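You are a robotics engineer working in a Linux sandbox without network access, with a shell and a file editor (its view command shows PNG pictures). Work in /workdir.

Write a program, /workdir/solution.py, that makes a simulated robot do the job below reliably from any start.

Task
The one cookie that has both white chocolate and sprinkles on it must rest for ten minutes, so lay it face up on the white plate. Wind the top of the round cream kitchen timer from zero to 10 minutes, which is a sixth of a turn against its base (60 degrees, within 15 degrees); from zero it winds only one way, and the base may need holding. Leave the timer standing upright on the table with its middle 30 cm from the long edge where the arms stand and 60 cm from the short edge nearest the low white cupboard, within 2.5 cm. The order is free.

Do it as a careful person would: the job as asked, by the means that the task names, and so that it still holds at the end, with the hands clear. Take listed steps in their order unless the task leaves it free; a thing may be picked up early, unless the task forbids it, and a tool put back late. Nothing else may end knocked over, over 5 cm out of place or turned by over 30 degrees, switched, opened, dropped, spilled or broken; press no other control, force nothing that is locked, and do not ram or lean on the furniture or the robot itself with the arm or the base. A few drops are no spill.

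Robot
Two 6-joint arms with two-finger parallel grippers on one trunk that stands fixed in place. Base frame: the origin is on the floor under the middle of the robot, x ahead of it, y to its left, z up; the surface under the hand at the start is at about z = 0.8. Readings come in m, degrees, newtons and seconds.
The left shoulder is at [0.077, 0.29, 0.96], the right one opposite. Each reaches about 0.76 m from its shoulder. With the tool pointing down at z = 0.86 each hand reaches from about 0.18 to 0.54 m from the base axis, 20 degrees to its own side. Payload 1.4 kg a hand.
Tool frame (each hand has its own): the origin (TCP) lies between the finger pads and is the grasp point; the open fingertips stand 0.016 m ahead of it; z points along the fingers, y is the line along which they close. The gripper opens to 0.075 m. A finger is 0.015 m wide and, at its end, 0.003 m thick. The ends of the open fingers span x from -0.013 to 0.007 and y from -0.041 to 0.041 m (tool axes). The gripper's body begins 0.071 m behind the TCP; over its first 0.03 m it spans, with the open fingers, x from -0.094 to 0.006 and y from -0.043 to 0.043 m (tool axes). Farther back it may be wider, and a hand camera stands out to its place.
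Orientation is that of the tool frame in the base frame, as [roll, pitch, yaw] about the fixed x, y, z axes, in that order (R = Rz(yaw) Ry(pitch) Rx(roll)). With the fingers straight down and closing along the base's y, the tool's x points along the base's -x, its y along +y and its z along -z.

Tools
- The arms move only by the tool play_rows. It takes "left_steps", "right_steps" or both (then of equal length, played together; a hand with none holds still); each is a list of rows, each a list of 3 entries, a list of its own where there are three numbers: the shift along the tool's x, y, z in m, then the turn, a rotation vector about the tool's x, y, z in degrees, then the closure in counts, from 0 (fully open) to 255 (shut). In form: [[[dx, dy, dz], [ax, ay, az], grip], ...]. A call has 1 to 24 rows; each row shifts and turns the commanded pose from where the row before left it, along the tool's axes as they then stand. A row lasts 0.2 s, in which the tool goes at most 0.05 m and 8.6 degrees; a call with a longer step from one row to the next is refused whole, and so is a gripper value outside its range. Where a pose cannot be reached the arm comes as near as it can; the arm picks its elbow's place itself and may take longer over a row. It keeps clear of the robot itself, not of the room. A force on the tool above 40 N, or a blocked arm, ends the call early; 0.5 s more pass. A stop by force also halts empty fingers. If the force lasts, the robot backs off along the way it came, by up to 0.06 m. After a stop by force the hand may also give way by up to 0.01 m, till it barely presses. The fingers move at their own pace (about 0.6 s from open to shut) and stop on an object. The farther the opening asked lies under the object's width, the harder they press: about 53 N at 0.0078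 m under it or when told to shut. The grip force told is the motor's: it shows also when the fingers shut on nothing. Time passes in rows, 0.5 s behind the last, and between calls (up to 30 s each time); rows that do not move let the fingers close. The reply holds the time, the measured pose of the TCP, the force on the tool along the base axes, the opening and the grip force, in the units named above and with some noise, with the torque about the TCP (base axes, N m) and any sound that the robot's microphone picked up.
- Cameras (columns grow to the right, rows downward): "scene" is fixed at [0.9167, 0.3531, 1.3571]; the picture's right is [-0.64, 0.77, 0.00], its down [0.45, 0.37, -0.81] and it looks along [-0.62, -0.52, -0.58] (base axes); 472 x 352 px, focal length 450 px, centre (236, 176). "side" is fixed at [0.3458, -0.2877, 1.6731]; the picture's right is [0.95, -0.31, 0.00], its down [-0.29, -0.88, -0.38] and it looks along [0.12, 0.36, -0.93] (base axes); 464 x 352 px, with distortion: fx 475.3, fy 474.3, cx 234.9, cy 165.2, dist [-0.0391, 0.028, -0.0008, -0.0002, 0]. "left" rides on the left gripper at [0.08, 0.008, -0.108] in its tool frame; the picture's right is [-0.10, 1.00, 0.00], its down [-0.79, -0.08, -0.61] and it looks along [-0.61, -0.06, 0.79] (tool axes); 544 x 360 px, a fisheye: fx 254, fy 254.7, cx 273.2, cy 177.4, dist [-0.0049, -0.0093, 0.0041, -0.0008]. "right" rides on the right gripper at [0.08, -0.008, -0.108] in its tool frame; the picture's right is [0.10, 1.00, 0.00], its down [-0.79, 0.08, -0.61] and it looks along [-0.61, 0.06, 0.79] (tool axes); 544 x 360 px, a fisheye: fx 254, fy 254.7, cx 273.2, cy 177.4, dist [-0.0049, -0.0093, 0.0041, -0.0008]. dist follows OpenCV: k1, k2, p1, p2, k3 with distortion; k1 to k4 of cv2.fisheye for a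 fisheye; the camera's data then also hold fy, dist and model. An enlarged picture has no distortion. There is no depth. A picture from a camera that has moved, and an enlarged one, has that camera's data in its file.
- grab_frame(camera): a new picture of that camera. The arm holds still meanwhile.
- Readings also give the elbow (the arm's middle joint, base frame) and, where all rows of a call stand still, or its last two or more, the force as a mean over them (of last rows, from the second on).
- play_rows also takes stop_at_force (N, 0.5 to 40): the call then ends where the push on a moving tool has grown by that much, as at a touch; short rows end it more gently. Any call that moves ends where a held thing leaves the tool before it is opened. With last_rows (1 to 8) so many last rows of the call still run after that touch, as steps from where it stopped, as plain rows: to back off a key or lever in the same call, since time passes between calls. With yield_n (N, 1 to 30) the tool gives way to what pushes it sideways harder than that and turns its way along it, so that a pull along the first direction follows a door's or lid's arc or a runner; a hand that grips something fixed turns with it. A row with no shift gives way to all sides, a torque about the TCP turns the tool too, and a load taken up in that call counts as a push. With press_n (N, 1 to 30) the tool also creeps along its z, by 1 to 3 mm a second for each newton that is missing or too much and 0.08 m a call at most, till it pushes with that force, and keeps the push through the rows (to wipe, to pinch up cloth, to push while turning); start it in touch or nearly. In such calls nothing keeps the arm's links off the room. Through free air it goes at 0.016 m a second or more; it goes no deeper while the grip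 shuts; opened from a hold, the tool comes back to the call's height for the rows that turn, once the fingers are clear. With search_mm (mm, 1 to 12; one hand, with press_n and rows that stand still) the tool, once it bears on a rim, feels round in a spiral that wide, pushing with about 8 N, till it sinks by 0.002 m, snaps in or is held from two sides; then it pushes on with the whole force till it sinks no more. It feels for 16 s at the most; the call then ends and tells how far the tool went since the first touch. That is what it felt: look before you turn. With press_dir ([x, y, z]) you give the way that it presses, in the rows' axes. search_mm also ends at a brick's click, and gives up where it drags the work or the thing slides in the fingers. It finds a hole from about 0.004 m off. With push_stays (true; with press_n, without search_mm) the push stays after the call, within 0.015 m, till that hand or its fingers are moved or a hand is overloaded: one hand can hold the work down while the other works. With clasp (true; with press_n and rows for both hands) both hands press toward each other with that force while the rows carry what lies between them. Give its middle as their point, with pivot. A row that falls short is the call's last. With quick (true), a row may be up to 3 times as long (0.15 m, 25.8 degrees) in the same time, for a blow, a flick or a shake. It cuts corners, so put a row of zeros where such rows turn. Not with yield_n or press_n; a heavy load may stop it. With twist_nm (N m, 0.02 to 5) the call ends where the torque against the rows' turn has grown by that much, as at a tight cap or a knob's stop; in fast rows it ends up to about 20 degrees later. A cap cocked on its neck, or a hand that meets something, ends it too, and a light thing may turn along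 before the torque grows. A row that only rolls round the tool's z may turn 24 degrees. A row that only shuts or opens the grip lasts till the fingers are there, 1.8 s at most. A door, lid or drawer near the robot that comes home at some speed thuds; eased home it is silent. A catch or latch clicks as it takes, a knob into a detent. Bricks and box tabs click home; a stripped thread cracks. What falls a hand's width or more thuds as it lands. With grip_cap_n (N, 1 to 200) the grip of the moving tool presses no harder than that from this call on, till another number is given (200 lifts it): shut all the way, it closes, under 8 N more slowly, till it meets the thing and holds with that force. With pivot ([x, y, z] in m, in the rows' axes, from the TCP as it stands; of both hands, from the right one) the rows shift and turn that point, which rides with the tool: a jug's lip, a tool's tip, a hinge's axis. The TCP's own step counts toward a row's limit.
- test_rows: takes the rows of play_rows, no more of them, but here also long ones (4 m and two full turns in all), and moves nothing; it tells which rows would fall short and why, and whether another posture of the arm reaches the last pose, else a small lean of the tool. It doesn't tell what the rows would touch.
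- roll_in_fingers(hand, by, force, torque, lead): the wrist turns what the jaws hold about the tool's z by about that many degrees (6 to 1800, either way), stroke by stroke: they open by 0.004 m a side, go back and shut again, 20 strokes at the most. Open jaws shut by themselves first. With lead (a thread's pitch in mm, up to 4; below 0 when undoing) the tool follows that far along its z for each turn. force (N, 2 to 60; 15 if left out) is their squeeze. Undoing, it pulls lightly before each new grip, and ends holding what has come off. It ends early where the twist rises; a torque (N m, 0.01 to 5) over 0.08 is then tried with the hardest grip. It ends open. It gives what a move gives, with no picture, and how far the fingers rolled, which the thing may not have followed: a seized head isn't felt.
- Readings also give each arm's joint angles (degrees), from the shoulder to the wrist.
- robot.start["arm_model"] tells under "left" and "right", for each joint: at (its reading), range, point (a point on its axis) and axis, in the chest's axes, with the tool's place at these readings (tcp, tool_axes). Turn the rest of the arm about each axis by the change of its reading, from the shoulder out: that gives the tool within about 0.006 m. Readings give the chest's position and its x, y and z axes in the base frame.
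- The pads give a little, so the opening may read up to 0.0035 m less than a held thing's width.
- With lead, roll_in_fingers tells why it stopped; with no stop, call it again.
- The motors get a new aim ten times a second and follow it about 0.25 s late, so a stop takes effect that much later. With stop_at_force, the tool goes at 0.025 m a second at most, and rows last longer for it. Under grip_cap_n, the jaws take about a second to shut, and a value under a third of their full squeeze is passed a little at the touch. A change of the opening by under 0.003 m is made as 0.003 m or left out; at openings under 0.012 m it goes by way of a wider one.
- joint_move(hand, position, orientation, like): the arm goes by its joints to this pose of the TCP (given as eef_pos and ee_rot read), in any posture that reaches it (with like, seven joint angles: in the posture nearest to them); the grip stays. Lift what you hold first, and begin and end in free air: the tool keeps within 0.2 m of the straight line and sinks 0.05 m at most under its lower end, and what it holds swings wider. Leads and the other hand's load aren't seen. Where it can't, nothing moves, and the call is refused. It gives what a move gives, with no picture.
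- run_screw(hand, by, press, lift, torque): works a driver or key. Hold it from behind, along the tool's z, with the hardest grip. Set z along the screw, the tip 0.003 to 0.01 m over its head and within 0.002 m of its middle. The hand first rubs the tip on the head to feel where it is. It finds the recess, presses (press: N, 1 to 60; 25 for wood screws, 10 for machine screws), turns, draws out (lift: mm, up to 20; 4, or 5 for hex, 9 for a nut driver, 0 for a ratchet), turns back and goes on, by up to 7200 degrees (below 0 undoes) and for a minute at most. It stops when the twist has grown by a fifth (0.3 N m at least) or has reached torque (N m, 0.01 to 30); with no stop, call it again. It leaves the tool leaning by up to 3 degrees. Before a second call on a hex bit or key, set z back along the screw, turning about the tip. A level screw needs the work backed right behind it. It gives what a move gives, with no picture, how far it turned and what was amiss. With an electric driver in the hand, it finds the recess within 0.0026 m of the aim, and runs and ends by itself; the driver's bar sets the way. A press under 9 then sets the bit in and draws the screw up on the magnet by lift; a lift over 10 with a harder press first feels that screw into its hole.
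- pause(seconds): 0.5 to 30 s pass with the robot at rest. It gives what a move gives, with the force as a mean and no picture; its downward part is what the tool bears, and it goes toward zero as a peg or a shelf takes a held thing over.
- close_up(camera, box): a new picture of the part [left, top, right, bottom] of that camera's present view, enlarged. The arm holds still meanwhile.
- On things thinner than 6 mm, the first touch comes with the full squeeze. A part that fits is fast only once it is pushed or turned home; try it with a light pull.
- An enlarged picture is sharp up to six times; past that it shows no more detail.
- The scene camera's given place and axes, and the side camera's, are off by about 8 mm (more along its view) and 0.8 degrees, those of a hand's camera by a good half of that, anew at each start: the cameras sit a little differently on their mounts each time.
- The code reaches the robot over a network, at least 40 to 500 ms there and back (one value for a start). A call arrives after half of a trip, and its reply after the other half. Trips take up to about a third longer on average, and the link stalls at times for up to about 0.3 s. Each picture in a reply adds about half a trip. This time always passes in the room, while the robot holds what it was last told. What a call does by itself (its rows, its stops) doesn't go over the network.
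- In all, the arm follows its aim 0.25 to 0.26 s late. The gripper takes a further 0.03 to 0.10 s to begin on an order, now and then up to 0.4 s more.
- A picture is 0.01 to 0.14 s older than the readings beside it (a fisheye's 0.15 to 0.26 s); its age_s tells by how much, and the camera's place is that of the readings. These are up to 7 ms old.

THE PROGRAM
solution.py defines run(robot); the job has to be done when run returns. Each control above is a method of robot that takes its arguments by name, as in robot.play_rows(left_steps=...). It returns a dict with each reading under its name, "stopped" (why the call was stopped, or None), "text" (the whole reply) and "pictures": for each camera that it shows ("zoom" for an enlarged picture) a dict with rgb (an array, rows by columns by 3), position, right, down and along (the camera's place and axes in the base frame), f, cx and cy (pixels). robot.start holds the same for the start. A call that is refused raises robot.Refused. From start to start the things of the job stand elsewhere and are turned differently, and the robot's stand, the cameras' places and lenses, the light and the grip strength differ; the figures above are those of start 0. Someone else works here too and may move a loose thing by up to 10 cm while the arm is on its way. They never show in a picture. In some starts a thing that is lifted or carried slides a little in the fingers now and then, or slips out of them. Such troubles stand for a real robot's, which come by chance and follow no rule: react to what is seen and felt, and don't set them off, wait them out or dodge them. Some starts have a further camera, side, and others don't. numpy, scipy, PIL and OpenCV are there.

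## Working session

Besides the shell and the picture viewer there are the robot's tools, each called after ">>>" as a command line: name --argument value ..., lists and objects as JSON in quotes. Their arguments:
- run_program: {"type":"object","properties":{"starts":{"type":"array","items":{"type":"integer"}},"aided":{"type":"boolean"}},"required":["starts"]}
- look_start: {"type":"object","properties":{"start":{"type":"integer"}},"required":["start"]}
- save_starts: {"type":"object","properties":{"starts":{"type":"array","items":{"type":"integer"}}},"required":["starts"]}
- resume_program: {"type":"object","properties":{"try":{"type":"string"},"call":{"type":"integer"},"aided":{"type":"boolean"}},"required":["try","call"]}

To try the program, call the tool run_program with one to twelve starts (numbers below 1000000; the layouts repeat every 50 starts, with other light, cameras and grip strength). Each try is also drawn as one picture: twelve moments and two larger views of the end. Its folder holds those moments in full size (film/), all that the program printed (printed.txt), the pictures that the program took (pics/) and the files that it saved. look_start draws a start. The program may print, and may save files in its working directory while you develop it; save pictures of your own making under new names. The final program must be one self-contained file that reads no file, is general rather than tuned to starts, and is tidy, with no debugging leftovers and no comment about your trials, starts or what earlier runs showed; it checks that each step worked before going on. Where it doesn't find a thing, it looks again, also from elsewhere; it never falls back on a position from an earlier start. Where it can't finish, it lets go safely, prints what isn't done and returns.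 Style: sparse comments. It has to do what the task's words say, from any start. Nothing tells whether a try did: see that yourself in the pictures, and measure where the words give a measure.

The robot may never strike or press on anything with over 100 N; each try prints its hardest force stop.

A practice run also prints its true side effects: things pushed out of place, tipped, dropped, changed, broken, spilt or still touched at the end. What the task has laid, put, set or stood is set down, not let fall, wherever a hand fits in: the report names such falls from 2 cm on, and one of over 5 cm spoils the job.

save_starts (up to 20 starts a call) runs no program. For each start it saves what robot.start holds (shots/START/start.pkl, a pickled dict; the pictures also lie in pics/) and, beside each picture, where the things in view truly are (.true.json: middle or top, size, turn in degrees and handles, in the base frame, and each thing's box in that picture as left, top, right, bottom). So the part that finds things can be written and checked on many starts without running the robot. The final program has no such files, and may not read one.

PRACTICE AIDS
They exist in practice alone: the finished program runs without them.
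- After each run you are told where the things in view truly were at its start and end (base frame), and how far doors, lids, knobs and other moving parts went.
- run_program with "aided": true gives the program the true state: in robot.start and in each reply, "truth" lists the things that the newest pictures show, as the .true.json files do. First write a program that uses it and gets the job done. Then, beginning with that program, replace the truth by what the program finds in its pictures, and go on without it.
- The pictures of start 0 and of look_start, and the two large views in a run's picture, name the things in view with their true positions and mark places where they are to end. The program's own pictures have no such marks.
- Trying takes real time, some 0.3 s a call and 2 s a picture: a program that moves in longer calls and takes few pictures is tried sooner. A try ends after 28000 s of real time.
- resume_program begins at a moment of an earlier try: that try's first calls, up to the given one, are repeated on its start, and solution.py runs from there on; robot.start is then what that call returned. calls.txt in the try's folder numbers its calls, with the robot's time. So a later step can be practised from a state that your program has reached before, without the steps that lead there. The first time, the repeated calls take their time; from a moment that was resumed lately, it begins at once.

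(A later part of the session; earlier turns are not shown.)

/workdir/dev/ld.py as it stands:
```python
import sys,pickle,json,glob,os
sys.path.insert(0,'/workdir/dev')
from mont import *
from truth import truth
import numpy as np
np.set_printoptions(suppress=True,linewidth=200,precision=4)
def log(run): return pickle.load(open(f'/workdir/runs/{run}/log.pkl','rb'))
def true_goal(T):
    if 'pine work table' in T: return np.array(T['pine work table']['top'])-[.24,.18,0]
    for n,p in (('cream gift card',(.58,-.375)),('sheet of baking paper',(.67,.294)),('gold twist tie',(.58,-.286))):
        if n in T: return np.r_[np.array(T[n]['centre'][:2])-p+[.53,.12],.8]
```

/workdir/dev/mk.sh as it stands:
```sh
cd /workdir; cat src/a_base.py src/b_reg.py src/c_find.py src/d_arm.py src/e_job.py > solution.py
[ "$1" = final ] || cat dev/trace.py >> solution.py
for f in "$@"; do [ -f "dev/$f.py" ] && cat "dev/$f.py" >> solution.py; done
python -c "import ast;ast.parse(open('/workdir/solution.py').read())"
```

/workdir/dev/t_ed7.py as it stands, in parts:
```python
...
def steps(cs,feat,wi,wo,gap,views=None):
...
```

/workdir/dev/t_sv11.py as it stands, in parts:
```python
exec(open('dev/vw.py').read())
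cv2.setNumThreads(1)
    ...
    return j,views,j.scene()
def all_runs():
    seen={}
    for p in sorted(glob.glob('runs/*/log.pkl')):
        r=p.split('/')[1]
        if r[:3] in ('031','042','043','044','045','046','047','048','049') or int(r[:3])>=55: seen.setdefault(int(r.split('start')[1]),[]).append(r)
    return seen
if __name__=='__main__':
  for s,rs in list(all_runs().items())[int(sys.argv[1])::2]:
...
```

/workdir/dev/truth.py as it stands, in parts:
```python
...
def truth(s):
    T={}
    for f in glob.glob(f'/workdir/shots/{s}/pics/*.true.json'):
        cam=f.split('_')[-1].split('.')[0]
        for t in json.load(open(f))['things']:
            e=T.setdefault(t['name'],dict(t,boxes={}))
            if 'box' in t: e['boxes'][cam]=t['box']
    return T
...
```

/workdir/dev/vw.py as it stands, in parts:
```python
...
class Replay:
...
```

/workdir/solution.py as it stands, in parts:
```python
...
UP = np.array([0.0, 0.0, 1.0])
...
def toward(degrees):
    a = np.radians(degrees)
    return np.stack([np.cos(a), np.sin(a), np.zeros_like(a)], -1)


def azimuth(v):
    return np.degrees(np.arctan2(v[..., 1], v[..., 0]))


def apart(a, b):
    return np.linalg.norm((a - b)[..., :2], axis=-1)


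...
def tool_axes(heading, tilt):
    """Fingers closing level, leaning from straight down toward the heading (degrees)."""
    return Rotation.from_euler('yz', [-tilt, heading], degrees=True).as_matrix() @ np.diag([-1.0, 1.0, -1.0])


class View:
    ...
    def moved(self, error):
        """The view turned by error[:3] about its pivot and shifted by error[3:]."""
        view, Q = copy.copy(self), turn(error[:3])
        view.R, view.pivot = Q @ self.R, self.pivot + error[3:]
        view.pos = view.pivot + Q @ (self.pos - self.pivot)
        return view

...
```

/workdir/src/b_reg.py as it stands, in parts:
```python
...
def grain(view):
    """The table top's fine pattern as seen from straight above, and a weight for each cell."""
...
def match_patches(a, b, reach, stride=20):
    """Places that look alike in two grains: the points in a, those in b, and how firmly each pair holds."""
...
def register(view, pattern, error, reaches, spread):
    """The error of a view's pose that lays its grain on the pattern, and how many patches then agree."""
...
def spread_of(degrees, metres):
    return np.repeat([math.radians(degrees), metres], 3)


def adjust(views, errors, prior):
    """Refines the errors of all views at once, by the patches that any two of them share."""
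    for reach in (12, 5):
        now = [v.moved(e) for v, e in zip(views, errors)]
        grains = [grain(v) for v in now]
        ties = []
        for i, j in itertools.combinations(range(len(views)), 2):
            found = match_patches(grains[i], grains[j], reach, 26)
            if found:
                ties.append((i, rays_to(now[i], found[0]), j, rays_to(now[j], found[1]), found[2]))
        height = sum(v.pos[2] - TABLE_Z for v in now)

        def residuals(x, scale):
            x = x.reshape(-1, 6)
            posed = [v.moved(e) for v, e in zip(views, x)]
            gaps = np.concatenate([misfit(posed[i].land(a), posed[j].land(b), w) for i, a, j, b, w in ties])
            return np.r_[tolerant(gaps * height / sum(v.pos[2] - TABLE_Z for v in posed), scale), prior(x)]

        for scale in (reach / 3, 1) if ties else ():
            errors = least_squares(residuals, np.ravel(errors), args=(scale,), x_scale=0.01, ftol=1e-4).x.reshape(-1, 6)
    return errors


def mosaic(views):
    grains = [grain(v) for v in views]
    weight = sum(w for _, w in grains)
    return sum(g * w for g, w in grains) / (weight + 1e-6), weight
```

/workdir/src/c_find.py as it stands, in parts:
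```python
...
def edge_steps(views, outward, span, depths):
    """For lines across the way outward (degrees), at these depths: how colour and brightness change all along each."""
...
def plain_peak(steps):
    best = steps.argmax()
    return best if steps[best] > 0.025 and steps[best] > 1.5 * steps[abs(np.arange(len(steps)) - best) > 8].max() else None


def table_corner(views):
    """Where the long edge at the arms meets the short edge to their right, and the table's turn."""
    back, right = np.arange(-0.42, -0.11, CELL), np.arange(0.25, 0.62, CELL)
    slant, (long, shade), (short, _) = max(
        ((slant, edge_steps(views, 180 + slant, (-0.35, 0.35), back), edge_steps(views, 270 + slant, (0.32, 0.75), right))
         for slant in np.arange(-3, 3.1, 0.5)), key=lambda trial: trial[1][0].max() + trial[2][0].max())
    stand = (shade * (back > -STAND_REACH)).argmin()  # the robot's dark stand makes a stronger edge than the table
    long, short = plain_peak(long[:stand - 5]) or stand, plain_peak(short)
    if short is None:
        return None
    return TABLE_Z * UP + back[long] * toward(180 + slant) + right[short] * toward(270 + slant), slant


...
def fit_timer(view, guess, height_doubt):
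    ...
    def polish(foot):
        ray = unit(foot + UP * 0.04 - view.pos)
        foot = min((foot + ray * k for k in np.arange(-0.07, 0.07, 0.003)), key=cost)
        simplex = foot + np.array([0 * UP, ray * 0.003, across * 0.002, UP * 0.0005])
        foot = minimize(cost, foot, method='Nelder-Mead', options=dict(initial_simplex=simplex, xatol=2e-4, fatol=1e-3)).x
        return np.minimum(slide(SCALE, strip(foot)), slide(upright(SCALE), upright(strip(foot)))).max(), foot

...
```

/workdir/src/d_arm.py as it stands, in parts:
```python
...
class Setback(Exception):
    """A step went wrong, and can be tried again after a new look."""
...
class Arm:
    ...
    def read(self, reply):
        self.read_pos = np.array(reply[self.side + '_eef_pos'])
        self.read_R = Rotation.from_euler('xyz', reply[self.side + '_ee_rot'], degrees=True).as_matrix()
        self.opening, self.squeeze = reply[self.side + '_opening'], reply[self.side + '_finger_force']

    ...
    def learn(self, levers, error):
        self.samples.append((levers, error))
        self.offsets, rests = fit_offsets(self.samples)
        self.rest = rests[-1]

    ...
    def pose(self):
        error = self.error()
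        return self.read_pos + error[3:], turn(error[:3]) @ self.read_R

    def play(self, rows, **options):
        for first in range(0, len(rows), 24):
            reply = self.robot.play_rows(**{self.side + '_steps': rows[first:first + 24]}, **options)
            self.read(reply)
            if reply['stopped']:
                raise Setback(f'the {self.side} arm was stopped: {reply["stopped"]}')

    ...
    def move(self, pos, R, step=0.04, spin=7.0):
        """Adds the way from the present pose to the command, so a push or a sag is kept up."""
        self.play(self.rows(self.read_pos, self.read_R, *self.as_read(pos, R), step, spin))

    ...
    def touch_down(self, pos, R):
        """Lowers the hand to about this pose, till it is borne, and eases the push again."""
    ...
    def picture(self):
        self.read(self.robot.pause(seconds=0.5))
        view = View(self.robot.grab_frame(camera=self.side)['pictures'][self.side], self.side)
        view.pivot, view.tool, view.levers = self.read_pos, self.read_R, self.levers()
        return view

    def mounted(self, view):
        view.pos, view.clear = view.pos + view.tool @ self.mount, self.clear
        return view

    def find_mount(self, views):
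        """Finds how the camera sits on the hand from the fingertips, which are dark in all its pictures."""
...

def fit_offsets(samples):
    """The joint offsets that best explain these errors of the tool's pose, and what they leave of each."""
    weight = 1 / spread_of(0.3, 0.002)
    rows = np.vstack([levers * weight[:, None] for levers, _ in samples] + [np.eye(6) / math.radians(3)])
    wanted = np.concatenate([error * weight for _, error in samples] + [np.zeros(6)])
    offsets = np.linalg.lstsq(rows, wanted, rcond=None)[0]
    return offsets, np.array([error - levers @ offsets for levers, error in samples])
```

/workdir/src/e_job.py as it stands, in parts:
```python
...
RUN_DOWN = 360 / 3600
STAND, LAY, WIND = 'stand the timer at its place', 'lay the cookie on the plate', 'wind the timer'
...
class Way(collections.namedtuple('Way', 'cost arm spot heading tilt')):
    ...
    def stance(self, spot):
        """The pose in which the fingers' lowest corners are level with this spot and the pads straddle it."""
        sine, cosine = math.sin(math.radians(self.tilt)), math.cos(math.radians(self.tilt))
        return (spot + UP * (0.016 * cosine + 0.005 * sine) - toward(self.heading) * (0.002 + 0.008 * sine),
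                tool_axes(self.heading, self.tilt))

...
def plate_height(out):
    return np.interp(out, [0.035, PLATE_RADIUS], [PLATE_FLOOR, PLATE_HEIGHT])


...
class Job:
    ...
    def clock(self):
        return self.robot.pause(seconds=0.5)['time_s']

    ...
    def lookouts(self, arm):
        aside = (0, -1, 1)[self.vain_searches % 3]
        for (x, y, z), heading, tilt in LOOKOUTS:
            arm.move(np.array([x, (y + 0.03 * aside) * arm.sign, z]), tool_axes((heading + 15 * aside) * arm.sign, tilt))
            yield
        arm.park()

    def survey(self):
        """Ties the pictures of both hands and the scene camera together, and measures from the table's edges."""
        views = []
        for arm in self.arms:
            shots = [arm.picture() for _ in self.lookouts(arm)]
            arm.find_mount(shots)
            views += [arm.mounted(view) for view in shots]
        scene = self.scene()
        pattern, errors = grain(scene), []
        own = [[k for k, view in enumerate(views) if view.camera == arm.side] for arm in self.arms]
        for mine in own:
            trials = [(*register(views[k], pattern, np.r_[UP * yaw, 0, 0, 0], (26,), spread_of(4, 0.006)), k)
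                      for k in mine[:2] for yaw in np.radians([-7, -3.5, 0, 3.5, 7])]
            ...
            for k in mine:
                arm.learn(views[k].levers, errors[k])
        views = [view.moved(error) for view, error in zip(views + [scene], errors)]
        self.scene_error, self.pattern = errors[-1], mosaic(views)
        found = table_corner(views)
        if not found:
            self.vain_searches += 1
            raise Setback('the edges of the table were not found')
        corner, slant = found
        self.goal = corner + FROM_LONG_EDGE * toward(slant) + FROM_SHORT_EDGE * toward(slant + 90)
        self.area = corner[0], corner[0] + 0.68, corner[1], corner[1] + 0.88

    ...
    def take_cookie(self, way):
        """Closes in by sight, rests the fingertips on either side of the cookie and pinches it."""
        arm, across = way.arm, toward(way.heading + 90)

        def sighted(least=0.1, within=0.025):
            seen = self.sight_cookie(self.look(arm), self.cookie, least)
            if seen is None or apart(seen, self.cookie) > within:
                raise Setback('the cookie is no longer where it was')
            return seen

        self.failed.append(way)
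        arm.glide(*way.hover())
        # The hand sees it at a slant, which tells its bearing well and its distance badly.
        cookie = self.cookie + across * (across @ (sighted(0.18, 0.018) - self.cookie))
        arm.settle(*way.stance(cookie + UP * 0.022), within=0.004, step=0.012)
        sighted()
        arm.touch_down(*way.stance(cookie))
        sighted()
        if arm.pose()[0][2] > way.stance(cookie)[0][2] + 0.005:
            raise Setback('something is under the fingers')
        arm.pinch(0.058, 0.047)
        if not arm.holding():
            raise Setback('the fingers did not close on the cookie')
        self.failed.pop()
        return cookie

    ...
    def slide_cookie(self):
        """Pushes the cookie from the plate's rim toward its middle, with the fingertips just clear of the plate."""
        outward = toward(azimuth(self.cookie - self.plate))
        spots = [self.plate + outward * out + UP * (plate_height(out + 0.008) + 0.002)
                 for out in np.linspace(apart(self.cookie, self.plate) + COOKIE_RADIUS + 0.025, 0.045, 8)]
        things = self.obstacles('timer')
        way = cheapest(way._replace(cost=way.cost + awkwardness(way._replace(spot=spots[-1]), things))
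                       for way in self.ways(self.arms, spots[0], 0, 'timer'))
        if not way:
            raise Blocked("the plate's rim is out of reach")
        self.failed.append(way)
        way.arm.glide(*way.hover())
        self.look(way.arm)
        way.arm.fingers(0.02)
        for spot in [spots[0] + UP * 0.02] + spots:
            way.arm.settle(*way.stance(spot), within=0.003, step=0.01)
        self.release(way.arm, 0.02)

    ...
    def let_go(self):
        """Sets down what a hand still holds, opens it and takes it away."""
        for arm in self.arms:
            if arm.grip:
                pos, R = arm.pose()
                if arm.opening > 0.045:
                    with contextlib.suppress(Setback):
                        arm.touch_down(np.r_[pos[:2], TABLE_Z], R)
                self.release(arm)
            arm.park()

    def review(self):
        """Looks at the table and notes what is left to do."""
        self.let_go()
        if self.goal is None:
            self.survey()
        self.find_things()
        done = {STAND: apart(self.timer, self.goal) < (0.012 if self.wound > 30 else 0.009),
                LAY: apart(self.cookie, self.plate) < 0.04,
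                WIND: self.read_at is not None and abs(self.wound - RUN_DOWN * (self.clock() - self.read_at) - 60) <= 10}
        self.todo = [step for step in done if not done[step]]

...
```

View /workdir/view/ck.png

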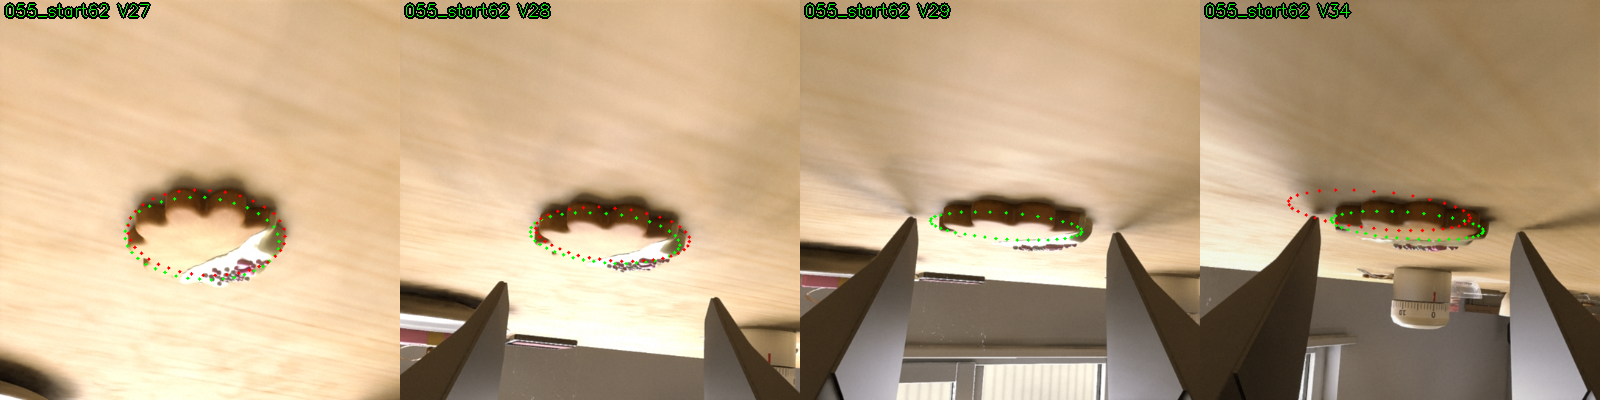

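```bash
cd /workdir && python - <<'E'
import re
p='src/b_reg.py'; s=open(p).read()
s=s.replace('''def adjust(views, errors, prior):''','''def rough_fits(views, scene):
    """Those of one hand's views that can be laid on the scene camera's picture, each with its error."""
    pattern, spread = grain(scene), spread_of(4, 0.006)
    starts = [np.r_[UP * yaw, toward(azimuth(scene.R[:, 2])) * shift]
              for yaw in np.radians([-7, -3.5, 0, 3.5, 7]) for shift in (-0.03, 0, 0.03)]
    error, _, best = max(((*register(view, pattern, start, (26,), spread), view)
                          for view in views[:2] for start in starts), key=lambda trial: trial[1])
    offsets = fit_offsets([(best.levers, np.r_[error[:3], 0, 0, 0])])[0]
    fits = [register(view, pattern, error + (view.levers - best.levers) @ offsets, (16, 8), spread) for view in views]
    return [(view, error) for view, (error, agree) in zip(views, fits) if agree >= 20]


def adjust(views, errors, prior):''')
open(p,'w').write(s)

p='src/d_arm.py'; s=open(p).read()
i=s.index('\n\ndef fit_offsets'); fo=s[i:]; s=s[:i]
open(p,'w').write(s)
p='src/b_reg.py'; s=open(p).read()
s=s.replace('\n\ndef rough_fits',fo+'\n\ndef rough_fits')
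s=s.replace('''            errors = least_squares(residuals, np.ravel(errors), args=(scale,), x_scale=0.01, ftol=1e-4).x.reshape(-1, 6)
''','''            fit = least_squares(residuals, np.ravel(errors), args=(scale,), x_scale=0.01, ftol=1e-4)
            errors = fit.x.reshape(-1, 6)
''')
open(p,'w').write(s)

p='src/e_job.py'; s=open(p).read()
a=s.index('        views = []\n        for arm in self.arms:\n            shots'); b=s.index('        corner, slant = found')
s=s[:a]+'''        shots = []
        for arm in self.arms:
            shots.append([arm.picture() for _ in self.lookouts(arm)])
            arm.find_mount(shots[-1])
        scene = self.scene()
        fits = [rough_fits([arm.mounted(view) for view in own], scene) for arm, own in zip(self.arms, shots)]
        if not all(fits):
            self.vain_searches += 1
            raise Setback("the hands' pictures do not fit the scene camera's")
        views, errors = zip(*fits[0], *fits[1], (scene, np.zeros(6)))

        def samples(arm, errors):
            return [(view.levers, error) for view, error in zip(views, errors) if view.camera == arm.side]

        def prior(x):
            rests = np.vstack([fit_offsets(samples(arm, x))[1] for arm in self.arms]) / spread_of(0.3, 0.002)
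            return np.r_[rests.ravel(), x[:-1, 3:].ravel() / 0.005, x[-1] / spread_of(0.8, 0.008)]

        errors = adjust(views, errors, prior)
        posed = [view.moved(error) for view, error in zip(views, errors)]
        found = table_corner(posed)
        if not found:
            self.vain_searches += 1
            raise Setback('the edges of the table were not found')
        for arm in self.arms:
            for sample in samples(arm, errors):
                arm.learn(*sample)
        self.scene_error, self.pattern = errors[-1], mosaic(posed)
'''+s[b:]
s=s.replace('''        arm.touch_down(*way.stance(cookie))
        sighted()
''','''        arm.touch_down(*way.stance(cookie))
        if way.tilt < 40:  # with more lean the camera is now too low to see the topping
            sighted()
''')
s=s.replace('''            if arm.grip:
                pos, R = arm.pose()
''','''            if arm.grip:
                arm.read(self.robot.pause(seconds=1))
                pos, R = arm.pose()
''')
s=s.replace('''            arm.move(np.array([x, (y + 0.03 * aside) * arm.sign, z]), tool_axes((heading + 15 * aside) * arm.sign, tilt))
''','''            y, heading = (y + 0.03 * aside) * arm.sign, (heading + 15 * aside) * arm.sign
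            arm.move(np.array([x, y, z]), tool_axes(heading, tilt))
''')
s=s.replace('''        done = {STAND: apart(self.timer, self.goal) < (0.012 if self.wound > 30 else 0.009),
                LAY: apart(self.cookie, self.plate) < 0.04,
                WIND: self.read_at is not None and abs(self.wound - RUN_DOWN * (self.clock() - self.read_at) - 60) <= 10}
''','''        showing = 0 if self.read_at is None else self.wound - RUN_DOWN * (self.clock() - self.read_at)
        done = {STAND: apart(self.timer, self.goal) < (0.012 if self.wound > 30 else 0.009),
                LAY: apart(self.cookie, self.plate) < 0.04,
                WIND: abs(showing - 60) <= 10}
''')
open(p,'w').write(s)

p='src/c_find.py'; s=open(p).read()
s=s.replace('''    best = steps.argmax()
    return best if steps[best] > 0.025 and steps[best] > 1.5 * steps[abs(np.arange(len(steps)) - best) > 8].max() else None
''','''    best = steps.argmax()
    rival = steps[abs(np.arange(len(steps)) - best) > 8].max()
    return best if steps[best] > max(0.025, 1.5 * rival) else None
''')
s=s.replace('''    slant, (long, shade), (short, _) = max(
        ((slant, edge_steps(views, 180 + slant, (-0.35, 0.35), back), edge_steps(views, 270 + slant, (0.32, 0.75), right))
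         for slant in np.arange(-3, 3.1, 0.5)), key=lambda trial: trial[1][0].max() + trial[2][0].max())
''','''    trials = [(slant, edge_steps(views, 180 + slant, (-0.35, 0.35), back),
               edge_steps(views, 270 + slant, (0.32, 0.75), right)) for slant in np.arange(-3, 3.1, 0.5)]
    slant, (long, shade), (short, _) = max(trials, key=lambda trial: trial[1][0].max() + trial[2][0].max())
''')
s=s.replace('''        foot = minimize(cost, foot, method='Nelder-Mead', options=dict(initial_simplex=simplex, xatol=2e-4, fatol=1e-3)).x
''','''        options = dict(initial_simplex=simplex, xatol=2e-4, fatol=1e-3)
        foot = minimize(cost, foot, method='Nelder-Mead', options=options).x
''')
open(p,'w').write(s)
E
sh dev/mk.sh final; awk 'length>120{print FILENAME": "FNR}' solution.py; python -m pyflakes solution.py 2>&1 | head
cat > dev/t_sv12.py <<'E'
exec(open('dev/vw.py').read())
import time
cv2.setNumThreads(1)
exec(open('dev/t_sv11.py').read().split("def all_runs")[1].join(['def all_runs','']).split("if __name__")[0])
for s,rs in sorted(all_runs().items(),reverse=True)[int(sys.argv[1])::2]:
    run=rs[-1]; L=log(run); t=time.time()
    names=[n for n,_,_ in L[:6]]
    k=[i for i in range(1,6) if [n for n,_,_ in L[i:i+3]]==['play_rows','pause','grab_frame']][0]
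    got={}; te=table_corner
    def spy(views): got['v']=views; return te(views)
    table_corner=spy
    j=Job(Replay(L[:1]+L[k:]))
    try: j.survey()
    except Exception as e: print(s,run,repr(e),flush=True); continue
    finally: table_corner=te
    vs=got['v']; g=grain(vs[-1]); ag=[]
    for v in vs[:-1]:
        f=match_patches(grain(v),g,5,20); ag.append(int((np.linalg.norm(f[0]-f[1],axis=1)<0.002).sum()) if f else 0)
    rest=max(np.abs(fit_offsets(a.samples)[1][:,3:]).max() for a in j.arms)
    print(s,run,'goal err',((j.goal-true_goal(truth(s%50)))[:2]*1000).round(1),ag,'rest %.1f'%(rest*1000),'%.0fs'%(time.time()-t),flush=True)
E
export OMP_NUM_THREADS=1 OPENBLAS_NUM_THREADS=1; (python dev/t_sv12.py 0 > /tmp/s0.txt 2>&1 & python dev/t_sv12.py 1 > /tmp/s1.txt 2>&1; wait); cat /tmp/s0.txt /tmp/s1.txt | sort -n
```

```text
python3.13: No module named pyflakes
      ~~~~~~~~~~~~~~~~~~~~~~~~~~~~~~~~~~~~~~~~~~~~~~~~~~~~~~~~~~~~~~~~~~~~~~~~~~~~~~~~~~~~~~~~^^^
      ~~~~~~~~~~~~~~~~~~~~~~~~~~~~~~~~~~~~~~~~~~~~~~~~~~~~~~~~~~~~~~~~~~~~~~~~~~~~~~~~~~~~~~~~^^^
    k=[i for i in range(1,6) if [n for n,_,_ in L[i:i+3]]==['play_rows','pause','grab_frame']][0]
    k=[i for i in range(1,6) if [n for n,_,_ in L[i:i+3]]==['play_rows','pause','grab_frame']][0]
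  File "/workdir/dev/t_sv12.py", line 8, in <module>
  File "/workdir/dev/t_sv12.py", line 8, in <module>
IndexError: list index out of range
IndexError: list index out of range
Traceback (most recent call last):
Traceback (most recent call last):
50 049_start50 goal err [-2. -1.] [111, 80, 47, 148, 159, 123] rest 2.1 36s
51 049_start51 goal err [-4.5  0.6] [154, 175, 143, 145, 154, 116] rest 3.1 35s
52 049_start52 goal err [ 1.5 -1. ] [94, 58, 60, 123, 101, 58] rest 2.3 39s
53 055_start53 goal err [ 0.1 -1.8] [129, 105, 58, 173, 116, 110] rest 2.7 35s
54 055_start54 goal err [ 1.  -1.4] [120, 121, 119, 167, 153, 96] rest 2.7 44s
55 049_start55 goal err [ 3.5 -0. ] [126, 155, 75, 137, 116, 94] rest 1.9 39s
56 049_start56 goal err [-6.5 -1.4] [129, 144, 153, 83, 86, 61] rest 4.4 46s
57 055_start57 goal err [-3.5 -2. ] [183, 168, 148, 128, 124, 68] rest 3.3 42s
58 049_start58 goal err [ 0.  -0.3] [145, 178, 150, 157, 116, 92] rest 4.0 42s
59 049_start59 goal err [5.  1.5] [110, 128, 61, 174, 155, 126] rest 3.1 44s
60 055_start60 goal err [-3.  -4.5] [94, 74, 65, 119, 91, 79] rest 2.4 43s
61 055_start61 goal err [-4.5 -2.6] [101, 80, 55, 176, 97, 93] rest 4.8 49s
62 055_start62 goal err [-2.5 -2.5] [102, 125, 82, 138, 148, 108] rest 3.7 48s
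63 055_start63 goal err [-2.   0.5] [131, 96, 65, 166, 155, 122] rest 2.8 52s
64 055_start64 goal err [ 5.4 -2.6] [143, 152, 128, 85, 119, 58] rest 5.8 53s
65 055_start65 goal err [2.  1.5] [135, 222, 184, 141, 165, 95] rest 2.3 57s
66 055_start66 goal err [-0.5 -2.5] [187, 205, 209, 180, 163, 111] rest 3.3 57s
67 055_start67 goal err [ 3.4 -0.2] [155, 143, 134, 177, 126, 64] rest 1.4 56s
68 055_start68 goal err [-6.  -2.4] [141, 137, 101, 149, 147, 118] rest 5.0 51s
```

```bash
cd /workdir && python - <<'E'
exec(open('dev/vw.py').read())
for r in ('048_start39','043_start11','031_start3'):
    print(r,[n for n,_,_ in log(r)[:28]])
E
```

```text
048_start39 ['start', 'play_rows', 'play_rows', 'play_rows', 'grab_frame', 'play_rows', 'grab_frame', 'play_rows', 'grab_frame', 'play_rows', 'play_rows', 'grab_frame', 'play_rows', 'grab_frame', 'play_rows', 'grab_frame', 'play_rows', 'grab_frame', 'grab_frame', 'close_up', 'close_up', 'close_up', 'play_rows', 'play_rows', 'play_rows', 'play_rows', 'play_rows', 'play_rows']
043_start11 ['start', 'play_rows', 'play_rows', 'play_rows', 'grab_frame', 'play_rows', 'grab_frame', 'play_rows', 'grab_frame', 'play_rows', 'play_rows', 'grab_frame', 'play_rows', 'grab_frame', 'play_rows', 'grab_frame', 'play_rows', 'grab_frame', 'grab_frame', 'close_up', 'close_up', 'play_rows', 'play_rows', 'play_rows', 'play_rows', 'play_rows', 'play_rows', 'play_rows']
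031_start3 ['start', 'play_rows', 'play_rows', 'play_rows', 'grab_frame', 'play_rows', 'grab_frame', 'play_rows', 'grab_frame', 'play_rows', 'play_rows', 'grab_frame', 'play_rows', 'grab_frame', 'play_rows', 'grab_frame', 'play_rows', 'grab_frame', 'grab_frame', 'close_up', 'close_up', 'close_up', 'close_up', 'play_rows', 'play_rows', 'play_rows', 'play_rows', 'play_rows']
```

```bash
cd /workdir && python - <<'E'
p='src/e_job.py'; s=open(p).read()
s=s.replace("plate_height(out + 0.008) + 0.002)","plate_height(out + 0.008) + 0.003)").replace("COOKIE_RADIUS + 0.025, 0.045, 8)","COOKIE_RADIUS + 0.025, 0.04, 8)")
open(p,'w').write(s)
E
sh dev/mk.sh
```

```text
(no output)
```

>>> run_program --starts '[69,70,71,72,73,74,75,76,77,78,79,80]'

```text
start 69: the program ran to its end; ended at 351 s after 198 calls; force stops 0; side effects: none; picture: runs/056_start69/film.png
truly, at the start (base frame, m): sprinkled dipped cookie middle [0.326, -0.095, 0.804], turned -168.0 degrees; side plate middle [0.544, -0.16, 0.81], turned 164.0 degrees; dial middle [0.624, 0.043, 0.848], turned to 0.0 degrees (shut 0.0, open 355.0); kitchen timer middle [0.624, 0.043, 0.817], turned -57.0 degrees; pine work table top [0.72, 0.3, 0.8], turned -90.0 degrees; bent silver twist tie middle [0.377, -0.337, 0.801]; gold twist tie middle [0.53, -0.286, 0.801]; pink twist tie middle [0.53, -0.307, 0.801]; small steel spoon middle [0.606, 0.174, 0.805], turned -102.0 degrees; small glass bowl of sprinkles middle [0.563, 0.327, 0.815], turned -90.0 degrees; cream gift card middle [0.53, -0.375, 0.8], turned -4.0 degrees; near right dipped cookie middle [0.615, 0.26, 0.804], turned -90.0 degrees; sheet of baking paper middle [0.62, 0.294, 0.8], its own corners [[0.477, 0.373,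 0.8], [0.478, 0.214, 0.8], [0.763, 0.215, 0.8], [0.762, 0.374, 0.8]], 100% lying open; far right dipped cookie middle [0.68, 0.251, 0.804], turned -90.0 degrees; pen middle [0.55, -0.45, 0.805], turned -2.0 degrees
truly, at the end (base frame, m): sprinkled dipped cookie middle [0.546, -0.16, 0.81], turned -179.0 degrees; side plate middle [0.544, -0.16, 0.81], turned 164.0 degrees; dial middle [0.483, 0.124, 0.848], turned to 61.6 degrees (shut 0.0, open 355.0); kitchen timer middle [0.483, 0.124, 0.817], turned -68.0 degrees; pine work table top [0.72, 0.3, 0.8], turned -90.0 degrees; bent silver twist tie middle [0.377, -0.337, 0.801]; cream gift card middle [0.53, -0.375, 0.8], turned -4.0 degrees; pink twist tie middle [0.53, -0.307, 0.801]; gold twist tie middle [0.53, -0.286, 0.801]; pen middle [0.55, -0.45, 0.805], turned -2.0 degrees; stirring spoon middle [0.475, 0.63, 0.807], turned -82.0 degrees; small glass bowl of sprinkles middle [0.563, 0.327, 0.815], turned -90.0 degrees
truly, parts that move: dial turns from 0 (shut) to 355 (open) degrees: 0 at the start, 0 to 63.8 on the way, 61.6 at the end
Looking again: the timer is no longer where it was.
Done.

start 70: the program ran to its end; ended at 401 s after 193 calls; force stops 0; side effects: none; picture: runs/056_start70/film.png
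truly, at the start (base frame, m): sprinkled dipped cookie middle [0.312, -0.03, 0.804], turned 177.0 degrees; side plate middle [0.595, -0.139, 0.81], turned -7.0 degrees; dial middle [0.451, 0.07, 0.848], turned to 0.0 degrees (shut 0.0, open 355.0); kitchen timer middle [0.451, 0.07, 0.817], turned 76.0 degrees; pine work table top [0.72, 0.35, 0.8], turned -90.0 degrees; bent silver twist tie middle [0.377, -0.287, 0.801]; gold twist tie middle [0.53, -0.236, 0.801]; pink twist tie middle [0.53, -0.257, 0.801]; cream gift card middle [0.53, -0.325, 0.8], turned -4.0 degrees; small steel spoon middle [0.606, 0.224, 0.805], turned -102.0 degrees; small glass bowl of sprinkles middle [0.563, 0.377, 0.815], turned -90.0 degrees; near right dipped cookie middle [0.615, 0.31, 0.804], turned -90.0 degrees; pen middle [0.55, -0.4, 0.805], turned -2.0 degrees; sheet of baking paper middle [0.62, 0.344, 0.8], its own corners [[0.477, 0.423, 0.8], [0.478, 0.264, 0.8], [0.763, 0.265, 0.8], [0.762, 0.424, 0.8]], 100% lying open
truly, at the end (base frame, m): sprinkled dipped cookie middle [0.594, -0.142, 0.81], turned 168.0 degrees; side plate middle [0.595, -0.139, 0.81], turned -7.0 degrees; dial middle [0.482, 0.168, 0.848], turned to 62.5 degrees (shut 0.0, open 355.0); kitchen timer middle [0.482, 0.168, 0.817], turned -174.0 degrees; pine work table top [0.72, 0.35, 0.8], turned -90.0 degrees; bent silver twist tie middle [0.377, -0.287, 0.801]; cream gift card middle [0.53, -0.325, 0.8], turned -4.0 degrees; small glass bowl of sprinkles middle [0.563, 0.377, 0.815], turned -90.0 degrees; pen middle [0.55, -0.4, 0.805], turned -2.0 degrees; pink twist tie middle [0.53, -0.257, 0.801]; gold twist tie middle [0.53, -0.236, 0.801]; stirring spoon middle [0.475, 0.68, 0.807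], turned -82.0 degrees; near right dipped cookie middle [0.615, 0.31, 0.804], turned -90.0 degrees; sheet of baking paper middle [0.62, 0.344, 0.8], its own corners [[0.477, 0.423, 0.8], [0.478, 0.264, 0.8], [0.763, 0.265, 0.8], [0.762, 0.424, 0.8]], 100% lying open; small steel spoon middle [0.606, 0.224, 0.805], turned -102.0 degrees
truly, parts that move: dial turns from 0 (shut) to 355 (open) degrees: 0 at the start, 0 to 65 on the way, 62.5 at the end; peg jaw turns from 0 (shut) to 14 (open) degrees: -0 at the start, -0 to -0 on the way, -0 at the end; peg jaw turns from 0 (shut) to 14 (open) degrees: -0 at the start, -0 to -0 on the way, -0 at the end; peg jaw turns from 0 (shut) to 14 (open) degrees: -0 at the start, -0 to -0 on the way, -0 at the end
Looking again: the timer is no longer where it was.
Done.

start 71: the program ran to its end; ended at 312 s after 185 calls; force stops 0; side effects: none; picture: runs/056_start71/film.png
truly, at the start (base frame, m): sprinkled dipped cookie middle [0.399, -0.014, 0.804], turned 118.0 degrees; side plate middle [0.588, -0.136, 0.81], turned -70.0 degrees; dial middle [0.525, 0.035, 0.848], turned to 0.0 degrees (shut 0.0, open 355.0); kitchen timer middle [0.525, 0.035, 0.817], turned 79.0 degrees; bent silver twist tie middle [0.427, -0.337, 0.801]; gold twist tie middle [0.58, -0.286, 0.801]; pink twist tie middle [0.58, -0.307, 0.801]; cream gift card middle [0.58, -0.375, 0.8], turned -4.0 degrees; small glass bowl of sprinkles middle [0.613, 0.327, 0.815], turned -90.0 degrees; small steel spoon middle [0.656, 0.174, 0.805], turned -102.0 degrees; near right dipped cookie middle [0.665, 0.26, 0.804], turned -90.0 degrees
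truly, at the end (base frame, m): sprinkled dipped cookie middle [0.592, -0.124, 0.81], turned 105.0 degrees; side plate middle [0.588, -0.136, 0.81], turned -70.0 degrees; dial middle [0.53, 0.123, 0.848], turned to 61.7 degrees (shut 0.0, open 355.0); kitchen timer middle [0.53, 0.123, 0.817], turned 176.0 degrees; pine work table top [0.77, 0.3, 0.8], turned -90.0 degrees; bent silver twist tie middle [0.427, -0.337, 0.801]; cream gift card middle [0.58, -0.375, 0.8], turned -4.0 degrees; pink twist tie middle [0.58, -0.307, 0.801]; gold twist tie middle [0.58, -0.286, 0.801]; pen middle [0.6, -0.45, 0.805], turned -2.0 degrees; stirring spoon middle [0.525, 0.63, 0.807], turned -82.0 degrees; small glass bowl of sprinkles middle [0.613, 0.327, 0.815], turned -90.0 degrees
truly, parts that move: dial turns from 0 (shut) to 355 (open) degrees: 0 at the start, 0 to 63.6 on the way, 61.7 at the end
Done.

start 72: the program ran to its end; ended at 400 s after 231 calls; force stops 0; side effects: none; picture: runs/056_start72/film.png
truly, at the start (base frame, m): sprinkled dipped cookie middle [0.476, -0.036, 0.804], turned 54.0 degrees; side plate middle [0.68, -0.14, 0.81], turned -90.0 degrees; dial middle [0.639, 0.018, 0.848], turned to 0.0 degrees (shut 0.0, open 355.0); kitchen timer middle [0.639, 0.018, 0.817], turned -151.0 degrees; pine work table top [0.82, 0.35, 0.8], turned -90.0 degrees; bent silver twist tie middle [0.477, -0.287, 0.801]
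truly, at the end (base frame, m): sprinkled dipped cookie middle [0.683, -0.134, 0.81], turned 49.0 degrees; side plate middle [0.68, -0.14, 0.81], turned -90.0 degrees; dial middle [0.583, 0.164, 0.848], turned to 61.3 degrees (shut 0.0, open 355.0); kitchen timer middle [0.583, 0.164, 0.817], turned -132.0 degrees; pine work table top [0.82, 0.35, 0.8], turned -90.0 degrees; bent silver twist tie middle [0.477, -0.287, 0.801]; cream gift card middle [0.63, -0.325, 0.8], turned -4.0 degrees
truly, parts that move: dial turns from 0 (shut) to 355 (open) degrees: 0 at the start, 0 to 63.2 on the way, 61.3 at the end; peg jaw turns from 0 (shut) to 14 (open) degrees: -0 at the start, -0 to -0 on the way, -0 at the end; peg jaw turns from 0 (shut) to 14 (open) degrees: -0 at the start, -0 to -0 on the way, -0 at the end
Looking again: the left arm was stopped: stopped in row 4 (left hand): the held thing left the tool; the commanded pose is now the measured one.
Looking again: the timer is no longer where it was.
Done.

start 73: the program ran to its end; ended at 332 s after 168 calls; force stops 0; side effects: none; picture: runs/056_start73/film.png
truly, at the start (base frame, m): sprinkled dipped cookie middle [0.495, -0.137, 0.804], turned 52.0 degrees; side plate middle [0.653, -0.106, 0.81], turned -96.0 degrees; dial middle [0.493, 0.106, 0.848], turned to 0.0 degrees (shut 0.0, open 355.0); kitchen timer middle [0.493, 0.106, 0.817], turned -76.0 degrees; pine work table top [0.77, 0.35, 0.8], turned -90.0 degrees; bent silver twist tie middle [0.427, -0.287, 0.801]; pen middle [0.6, -0.4, 0.805], turned -2.0 degrees; cream gift card middle [0.58, -0.325, 0.8], turned -4.0 degrees; pink twist tie middle [0.58, -0.257, 0.801]; gold twist tie middle [0.58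, -0.236, 0.801]
truly, at the end (base frame, m): sprinkled dipped cookie middle [0.66, -0.102, 0.81], turned 53.0 degrees; side plate middle [0.653, -0.106, 0.81], turned -96.0 degrees; dial middle [0.533, 0.168, 0.848], turned to 61.9 degrees (shut 0.0, open 355.0); kitchen timer middle [0.533, 0.168, 0.817], turned -67.0 degrees; pine work table top [0.77, 0.35, 0.8], turned -90.0 degrees; bent silver twist tie middle [0.427, -0.287, 0.801]; cream gift card middle [0.58, -0.325, 0.8], turned -4.0 degrees; pen middle [0.6, -0.4, 0.805], turned -2.0 degrees; pink twist tie middle [0.58, -0.257, 0.801]; gold twist tie middle [0.58, -0.236, 0.801]; small glass bowl of sprinkles middle [0.613, 0.377, 0.815], turned -90.0 degrees
truly, parts that move: dial turns from 0 (shut) to 355 (open) degrees: 0 at the start, 0 to 64.6 on the way, 61.9 at the end; peg jaw turns from 0 (shut) to 14 (open) degrees: -0 at the start, -0 to -0 on the way, -0 at the end
Done.

start 74: the program ran to its end; ended at 315 s after 179 calls; force stops 0; side effects: none; picture: runs/056_start74/film.png
truly, at the start (base frame, m): sprinkled dipped cookie middle [0.402, 0.049, 0.804], turned -154.0 degrees; side plate middle [0.573, -0.037, 0.81], turned -77.0 degrees; dial middle [0.552, 0.128, 0.848], turned to 0.0 degrees (shut 0.0, open 355.0); kitchen timer middle [0.552, 0.128, 0.817], turned 54.0 degrees; pine work table top [0.72, 0.4, 0.8], turned -90.0 degrees; bent silver twist tie middle [0.377, -0.237, 0.801]; gold twist tie middle [0.53, -0.186, 0.801]; pink twist tie middle [0.53, -0.207, 0.801]; small steel spoon middle [0.606, 0.274, 0.805], turned -102.0 degrees; cream gift card middle [0.53, -0.275, 0.8], turned -4.0 degrees; small glass bowl of sprinkles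 middle [0.563, 0.427, 0.815], turned -90.0 degrees; near right dipped cookie middle [0.615, 0.36, 0.804], turned -90.0 degrees
truly, at the end (base frame, m): sprinkled dipped cookie middle [0.576, -0.039, 0.81], turned -159.0 degrees; side plate middle [0.573, -0.037, 0.81], turned -77.0 degrees; dial middle [0.478, 0.221, 0.848], turned to 61.2 degrees (shut 0.0, open 355.0); kitchen timer middle [0.478, 0.221, 0.817], turned -39.0 degrees; pine work table top [0.72, 0.4, 0.8], turned -90.0 degrees; bent silver twist tie middle [0.377, -0.237, 0.801]; pen middle [0.55, -0.35, 0.805], turned -2.0 degrees; cream gift card middle [0.53, -0.275, 0.8], turned -4.0 degrees; small glass bowl of sprinkles middle [0.563, 0.427, 0.815], turned -90.0 degrees; pink twist tie middle [0.53, -0.207, 0.801]; gold twist tie middle [0.53, -0.186, 0.801]; near right dipped cookie middle [0.615, 0.36, 0.804], turned -90.0 degrees
truly, parts that move: dial turns from 0 (shut) to 355 (open) degrees: 0 at the start, 0 to 63.5 on the way, 61.2 at the end
Done.

start 75: the program ran to its end; ended at 488 s after 273 calls; force stops 0; side effects: none; picture: runs/056_start75/film.png
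truly, at the start (base frame, m): sprinkled dipped cookie middle [0.418, -0.081, 0.804], turned 142.0 degrees; side plate middle [0.661, -0.129, 0.81], turned 83.0 degrees; dial middle [0.574, 0.025, 0.848], turned to 0.0 degrees (shut 0.0, open 355.0); kitchen timer middle [0.574, 0.025, 0.817], turned 58.0 degrees; pine work table top [0.82, 0.35, 0.8], turned -90.0 degrees; bent silver twist tie middle [0.477, -0.287, 0.801]; gold twist tie middle [0.63, -0.236, 0.801]; pink twist tie middle [0.63, -0.257, 0.801]; cream gift card middle [0.63, -0.325, 0.8], turned -4.0 degrees
truly, at the end (base frame, m): sprinkled dipped cookie middle [0.67, -0.126, 0.81], turned 128.0 degrees; side plate middle [0.661, -0.129, 0.81], turned 83.0 degrees; dial middle [0.584, 0.167, 0.848], turned to 61.5 degrees (shut 0.0, open 355.0); kitchen timer middle [0.584, 0.167, 0.817], turned -47.0 degrees; pine work table top [0.82, 0.35, 0.8], turned -90.0 degrees; bent silver twist tie middle [0.477, -0.287, 0.801]; cream gift card middle [0.63, -0.325, 0.8], turned -4.0 degrees
truly, parts that move: dial turns from 0 (shut) to 355 (open) degrees: 0 at the start, 0 to 63.9 on the way, 61.5 at the end; peg jaw turns from 0 (shut) to 14 (open) degrees: -0 at the start, -0 to -0 on the way, -0 at the end
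Looking again: the left arm was stopped: stopped in row 5 (left hand): the held thing left the tool; the commanded pose is now the measured one.
Looking again: the left arm was stopped: stopped in row 1 (left hand): the held thing left the tool; the commanded pose is now the measured one.
Looking again: the timer is no longer where it was.
Looking again: the right arm was stopped: stopped in row 3 (right hand): the held thing left the tool; the commanded pose is now the measured one.
Done.

start 76: the program ran to its end; ended at 360 s after 174 calls; force stops 0; side effects: none; picture: runs/056_start76/film.png
truly, at the start (base frame, m): sprinkled dipped cookie middle [0.48, -0.165, 0.804], turned -20.0 degrees; side plate middle [0.689, -0.172, 0.81], turned 19.0 degrees; dial middle [0.583, -0.006, 0.848], turned to 0.0 degrees (shut 0.0, open 355.0); kitchen timer middle [0.583, -0.006, 0.817], turned -166.0 degrees; pine work table top [0.82, 0.3, 0.8], turned -90.0 degrees; bent silver twist tie middle [0.477, -0.337, 0.801]; cream gift card middle [0.63, -0.375, 0.8], turned -4.0 degrees; pen middle [0.65, -0.45, 0.805], turned -2.0 degrees; small steel spoon middle [0.706, 0.174, 0.805], turned -102.0 degrees; small glass bowl of sprinkles middle [0.663, 0.327, 0.815], turned -90.0 degrees
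truly, at the end (base frame, m): sprinkled dipped cookie middle [0.691, -0.167, 0.81], turned -26.0 degrees; side plate middle [0.689, -0.172, 0.81], turned 19.0 degrees; dial middle [0.583, 0.117, 0.848], turned to 61.7 degrees (shut 0.0, open 355.0); kitchen timer middle [0.583, 0.117, 0.817], turned -154.0 degrees; pine work table top [0.82, 0.3, 0.8], turned -90.0 degrees; bent silver twist tie middle [0.477, -0.337, 0.801]; cream gift card middle [0.63, -0.375, 0.8], turned -4.0 degrees
truly, parts that move: dial turns from 0 (shut) to 355 (open) degrees: 0 at the start, 0 to 64.1 on the way, 61.7 at the end; peg jaw turns from 0 (shut) to 14 (open) degrees: -0 at the start, -0 to -0 on the way, -0 at the end
Done.

start 77: the program ran to its end; ended at 391 s after 231 calls; force stops 0; side effects: none; picture: runs/056_start77/film.png
truly, at the start (base frame, m): sprinkled dipped cookie middle [0.397, -0.145, 0.804], turned 102.0 degrees; side plate middle [0.696, -0.158, 0.81], turned 1.0 degrees; dial middle [0.605, -0.019, 0.848], turned to 0.0 degrees (shut 0.0, open 355.0); kitchen timer middle [0.605, -0.019, 0.817], turned -81.0 degrees; pine work table top [0.82, 0.3, 0.8], turned -90.0 degrees; bent silver twist tie middle [0.477, -0.337, 0.801]; gold twist tie middle [0.63, -0.286, 0.801]; pink twist tie middle [0.63, -0.307, 0.801]
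truly, at the end (base frame, m): sprinkled dipped cookie middle [0.696, -0.156, 0.81], turned 89.0 degrees; side plate middle [0.696, -0.158, 0.81], turned 1.0 degrees; dial middle [0.583, 0.116, 0.848], turned to 61.5 degrees (shut 0.0, open 355.0); kitchen timer middle [0.583, 0.116, 0.817], turned -70.0 degrees; pine work table top [0.82, 0.3, 0.8], turned -90.0 degrees; bent silver twist tie middle [0.477, -0.337, 0.801]
truly, parts that move: dial turns from 0 (shut) to 355 (open) degrees: 0 at the start, 0 to 63.7 on the way, 61.5 at the end
Done.

start 78: the program ran to its end; ended at 365 s after 195 calls; force stops 0; side effects: none; picture: runs/056_start78/film.png
truly, at the start (base frame, m): sprinkled dipped cookie middle [0.403, 0.0, 0.804], turned -17.0 degrees; side plate middle [0.632, -0.102, 0.81], turned -79.0 degrees; dial middle [0.486, -0.016, 0.848], turned to 0.0 degrees (shut 0.0, open 355.0); kitchen timer middle [0.486, -0.016, 0.817], turned 174.0 degrees; pine work table top [0.77, 0.35, 0.8], turned -90.0 degrees; bent silver twist tie middle [0.427, -0.287, 0.801]; gold twist tie middle [0.58, -0.236, 0.801]; small steel spoon middle [0.656, 0.224, 0.805], turned -102.0 degrees; pink twist tie middle [0.58, -0.257, 0.801]; small glass bowl of sprinkles middle [0.613, 0.377, 0.815], turned -90.0 degrees; near right dipped cookie middle [0.665, 0.31, 0.804], turned -90.0 degrees
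truly, at the end (base frame, m): sprinkled dipped cookie middle [0.629, -0.097, 0.81], turned -28.0 degrees; side plate middle [0.632, -0.102, 0.81], turned -79.0 degrees; dial middle [0.532, 0.163, 0.848], turned to 62.7 degrees (shut 0.0, open 355.0); kitchen timer middle [0.532, 0.163, 0.817], turned -157.0 degrees; pine work table top [0.77, 0.35, 0.8], turned -90.0 degrees; bent silver twist tie middle [0.427, -0.287, 0.801]; cream gift card middle [0.58, -0.325, 0.8], turned -4.0 degrees; small glass bowl of sprinkles middle [0.613, 0.377, 0.815], turned -90.0 degrees; pen middle [0.6, -0.4, 0.805], turned -2.0 degrees; pink twist tie middle [0.58, -0.257, 0.801]; gold twist tie middle [0.58, -0.236, 0.801]; stirring spoon middle [0.525, 0.68, 0.807], turned -82.0 degrees
truly, parts that move: dial turns from 0 (shut) to 355 (open) degrees: 0 at the start, 0 to 64.8 on the way, 62.7 at the end
Looking again: the timer is no longer where it was.
Done.

start 79: the program ran to its end; ended at 496 s after 245 calls; force stops 0; side effects: none; picture: runs/056_start79/film.png
truly, at the start (base frame, m): sprinkled dipped cookie middle [0.407, 0.068, 0.804], turned 143.0 degrees; side plate middle [0.61, -0.059, 0.81], turned 85.0 degrees; dial middle [0.68, 0.107, 0.848], turned to 0.0 degrees (shut 0.0, open 355.0); kitchen timer middle [0.68, 0.107, 0.817], turned 26.0 degrees; pine work table top [0.77, 0.4, 0.8], turned -90.0 degrees; bent silver twist tie middle [0.427, -0.237, 0.801]; gold twist tie middle [0.58, -0.186, 0.801]; pink twist tie middle [0.58, -0.207, 0.801]; cream gift card middle [0.58, -0.275, 0.8], turned -4.0 degrees
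truly, at the end (base frame, m): sprinkled dipped cookie middle [0.613, -0.055, 0.81], turned 130.0 degrees; side plate middle [0.61, -0.059, 0.81], turned 85.0 degrees; dial middle [0.528, 0.216, 0.848], turned to 61.1 degrees (shut 0.0, open 355.0); kitchen timer middle [0.528, 0.216, 0.817], turned -59.0 degrees; pine work table top [0.77, 0.4, 0.8], turned -90.0 degrees; bent silver twist tie middle [0.427, -0.237, 0.801]; cream gift card middle [0.58, -0.275, 0.8], turned -4.0 degrees; pen middle [0.6, -0.35, 0.805], turned -2.0 degrees; small glass bowl of sprinkles middle [0.613, 0.427, 0.815], turned -90.0 degrees; pink twist tie middle [0.58, -0.207, 0.801]; gold twist tie middle [0.58, -0.186, 0.801]
truly, parts that move: dial turns from 0 (shut) to 355 (open) degrees: 0 at the start, 0 to 63.7 on the way, 61.1 at the end
Looking again: the timer is no longer where it was.
Done.

start 80: the program ran to its end; ended at 326 s after 175 calls; force stops 0; side effects: none; picture: runs/056_start80/film.png
truly, at the start (base frame, m): sprinkled dipped cookie middle [0.42, -0.071, 0.804], turned 32.0 degrees; side plate middle [0.579, -0.065, 0.81], turned 76.0 degrees; dial middle [0.436, 0.1, 0.848], turned to 0.0 degrees (shut 0.0, open 355.0); kitchen timer middle [0.436, 0.1, 0.817], turned 138.0 degrees; pine work table top [0.72, 0.4, 0.8], turned -90.0 degrees; bent silver twist tie middle [0.377, -0.237, 0.801]; gold twist tie middle [0.53, -0.186, 0.801]; pink twist tie middle [0.53, -0.207, 0.801]; cream gift card middle [0.53, -0.275, 0.8], turned -4.0 degrees; small steel spoon middle [0.606, 0.274, 0.805], turned -102.0 degrees; small glass bowl of sprinkles middle [0.563, 0.427, 0.815], turned -90.0 degrees; pen middle [0.55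, -0.35, 0.805], turned -2.0 degrees; near right dipped cookie middle [0.615, 0.36, 0.804], turned -90.0 degrees; sheet of baking paper middle [0.62, 0.394, 0.8], its own corners [[0.477, 0.473, 0.8], [0.478, 0.314, 0.8], [0.763, 0.315, 0.8], [0.762, 0.474, 0.8]], 100% lying open; far right dipped cookie middle [0.68, 0.351, 0.804], turned -90.0 degrees; far left dipped cookie middle [0.685, 0.414, 0.804], turned -90.0 degrees
truly, at the end (base frame, m): sprinkled dipped cookie middle [0.586, 0.029, 0.81], turned 33.0 degrees; side plate middle [0.581, 0.024, 0.81], turned 75.0 degrees; dial middle [0.48, 0.218, 0.848], turned to 62.7 degrees (shut 0.0, open 355.0); kitchen timer middle [0.48, 0.218, 0.817], turned -153.0 degrees; pine work table top [0.72, 0.4, 0.8], turned -90.0 degrees; bent silver twist tie middle [0.377, -0.237, 0.801]; pen middle [0.55, -0.35, 0.805], turned -2.0 degrees; cream gift card middle [0.53, -0.275, 0.8], turned -4.0 degrees; small glass bowl of sprinkles middle [0.563, 0.427, 0.815], turned -90.0 degrees; pink twist tie middle [0.53, -0.207, 0.801]; gold twist tie middle [0.53, -0.186, 0.801]; near right dipped cookie middle [0.615, 0.36, 0.804], turned -90.0 degrees; small steel spoon middle [0.606, 0.274, 0.805], turned -102.0 degrees; sheet of baking paper middle [0.62, 0.394, 0.8], its own corners [[0.477, 0.473, 0.8], [0.478, 0.314, 0.8], [0.763, 0.315, 0.8], [0.762, 0.474, 0.8]], 100% lying open; stirring spoon middle [0.475, 0.73, 0.807], turned -82.0 degrees
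truly, parts that move: dial turns from 0 (shut) to 355 (open) degrees: 0 at the start, 0 to 65 on the way, 62.7 at the end
Done.
```

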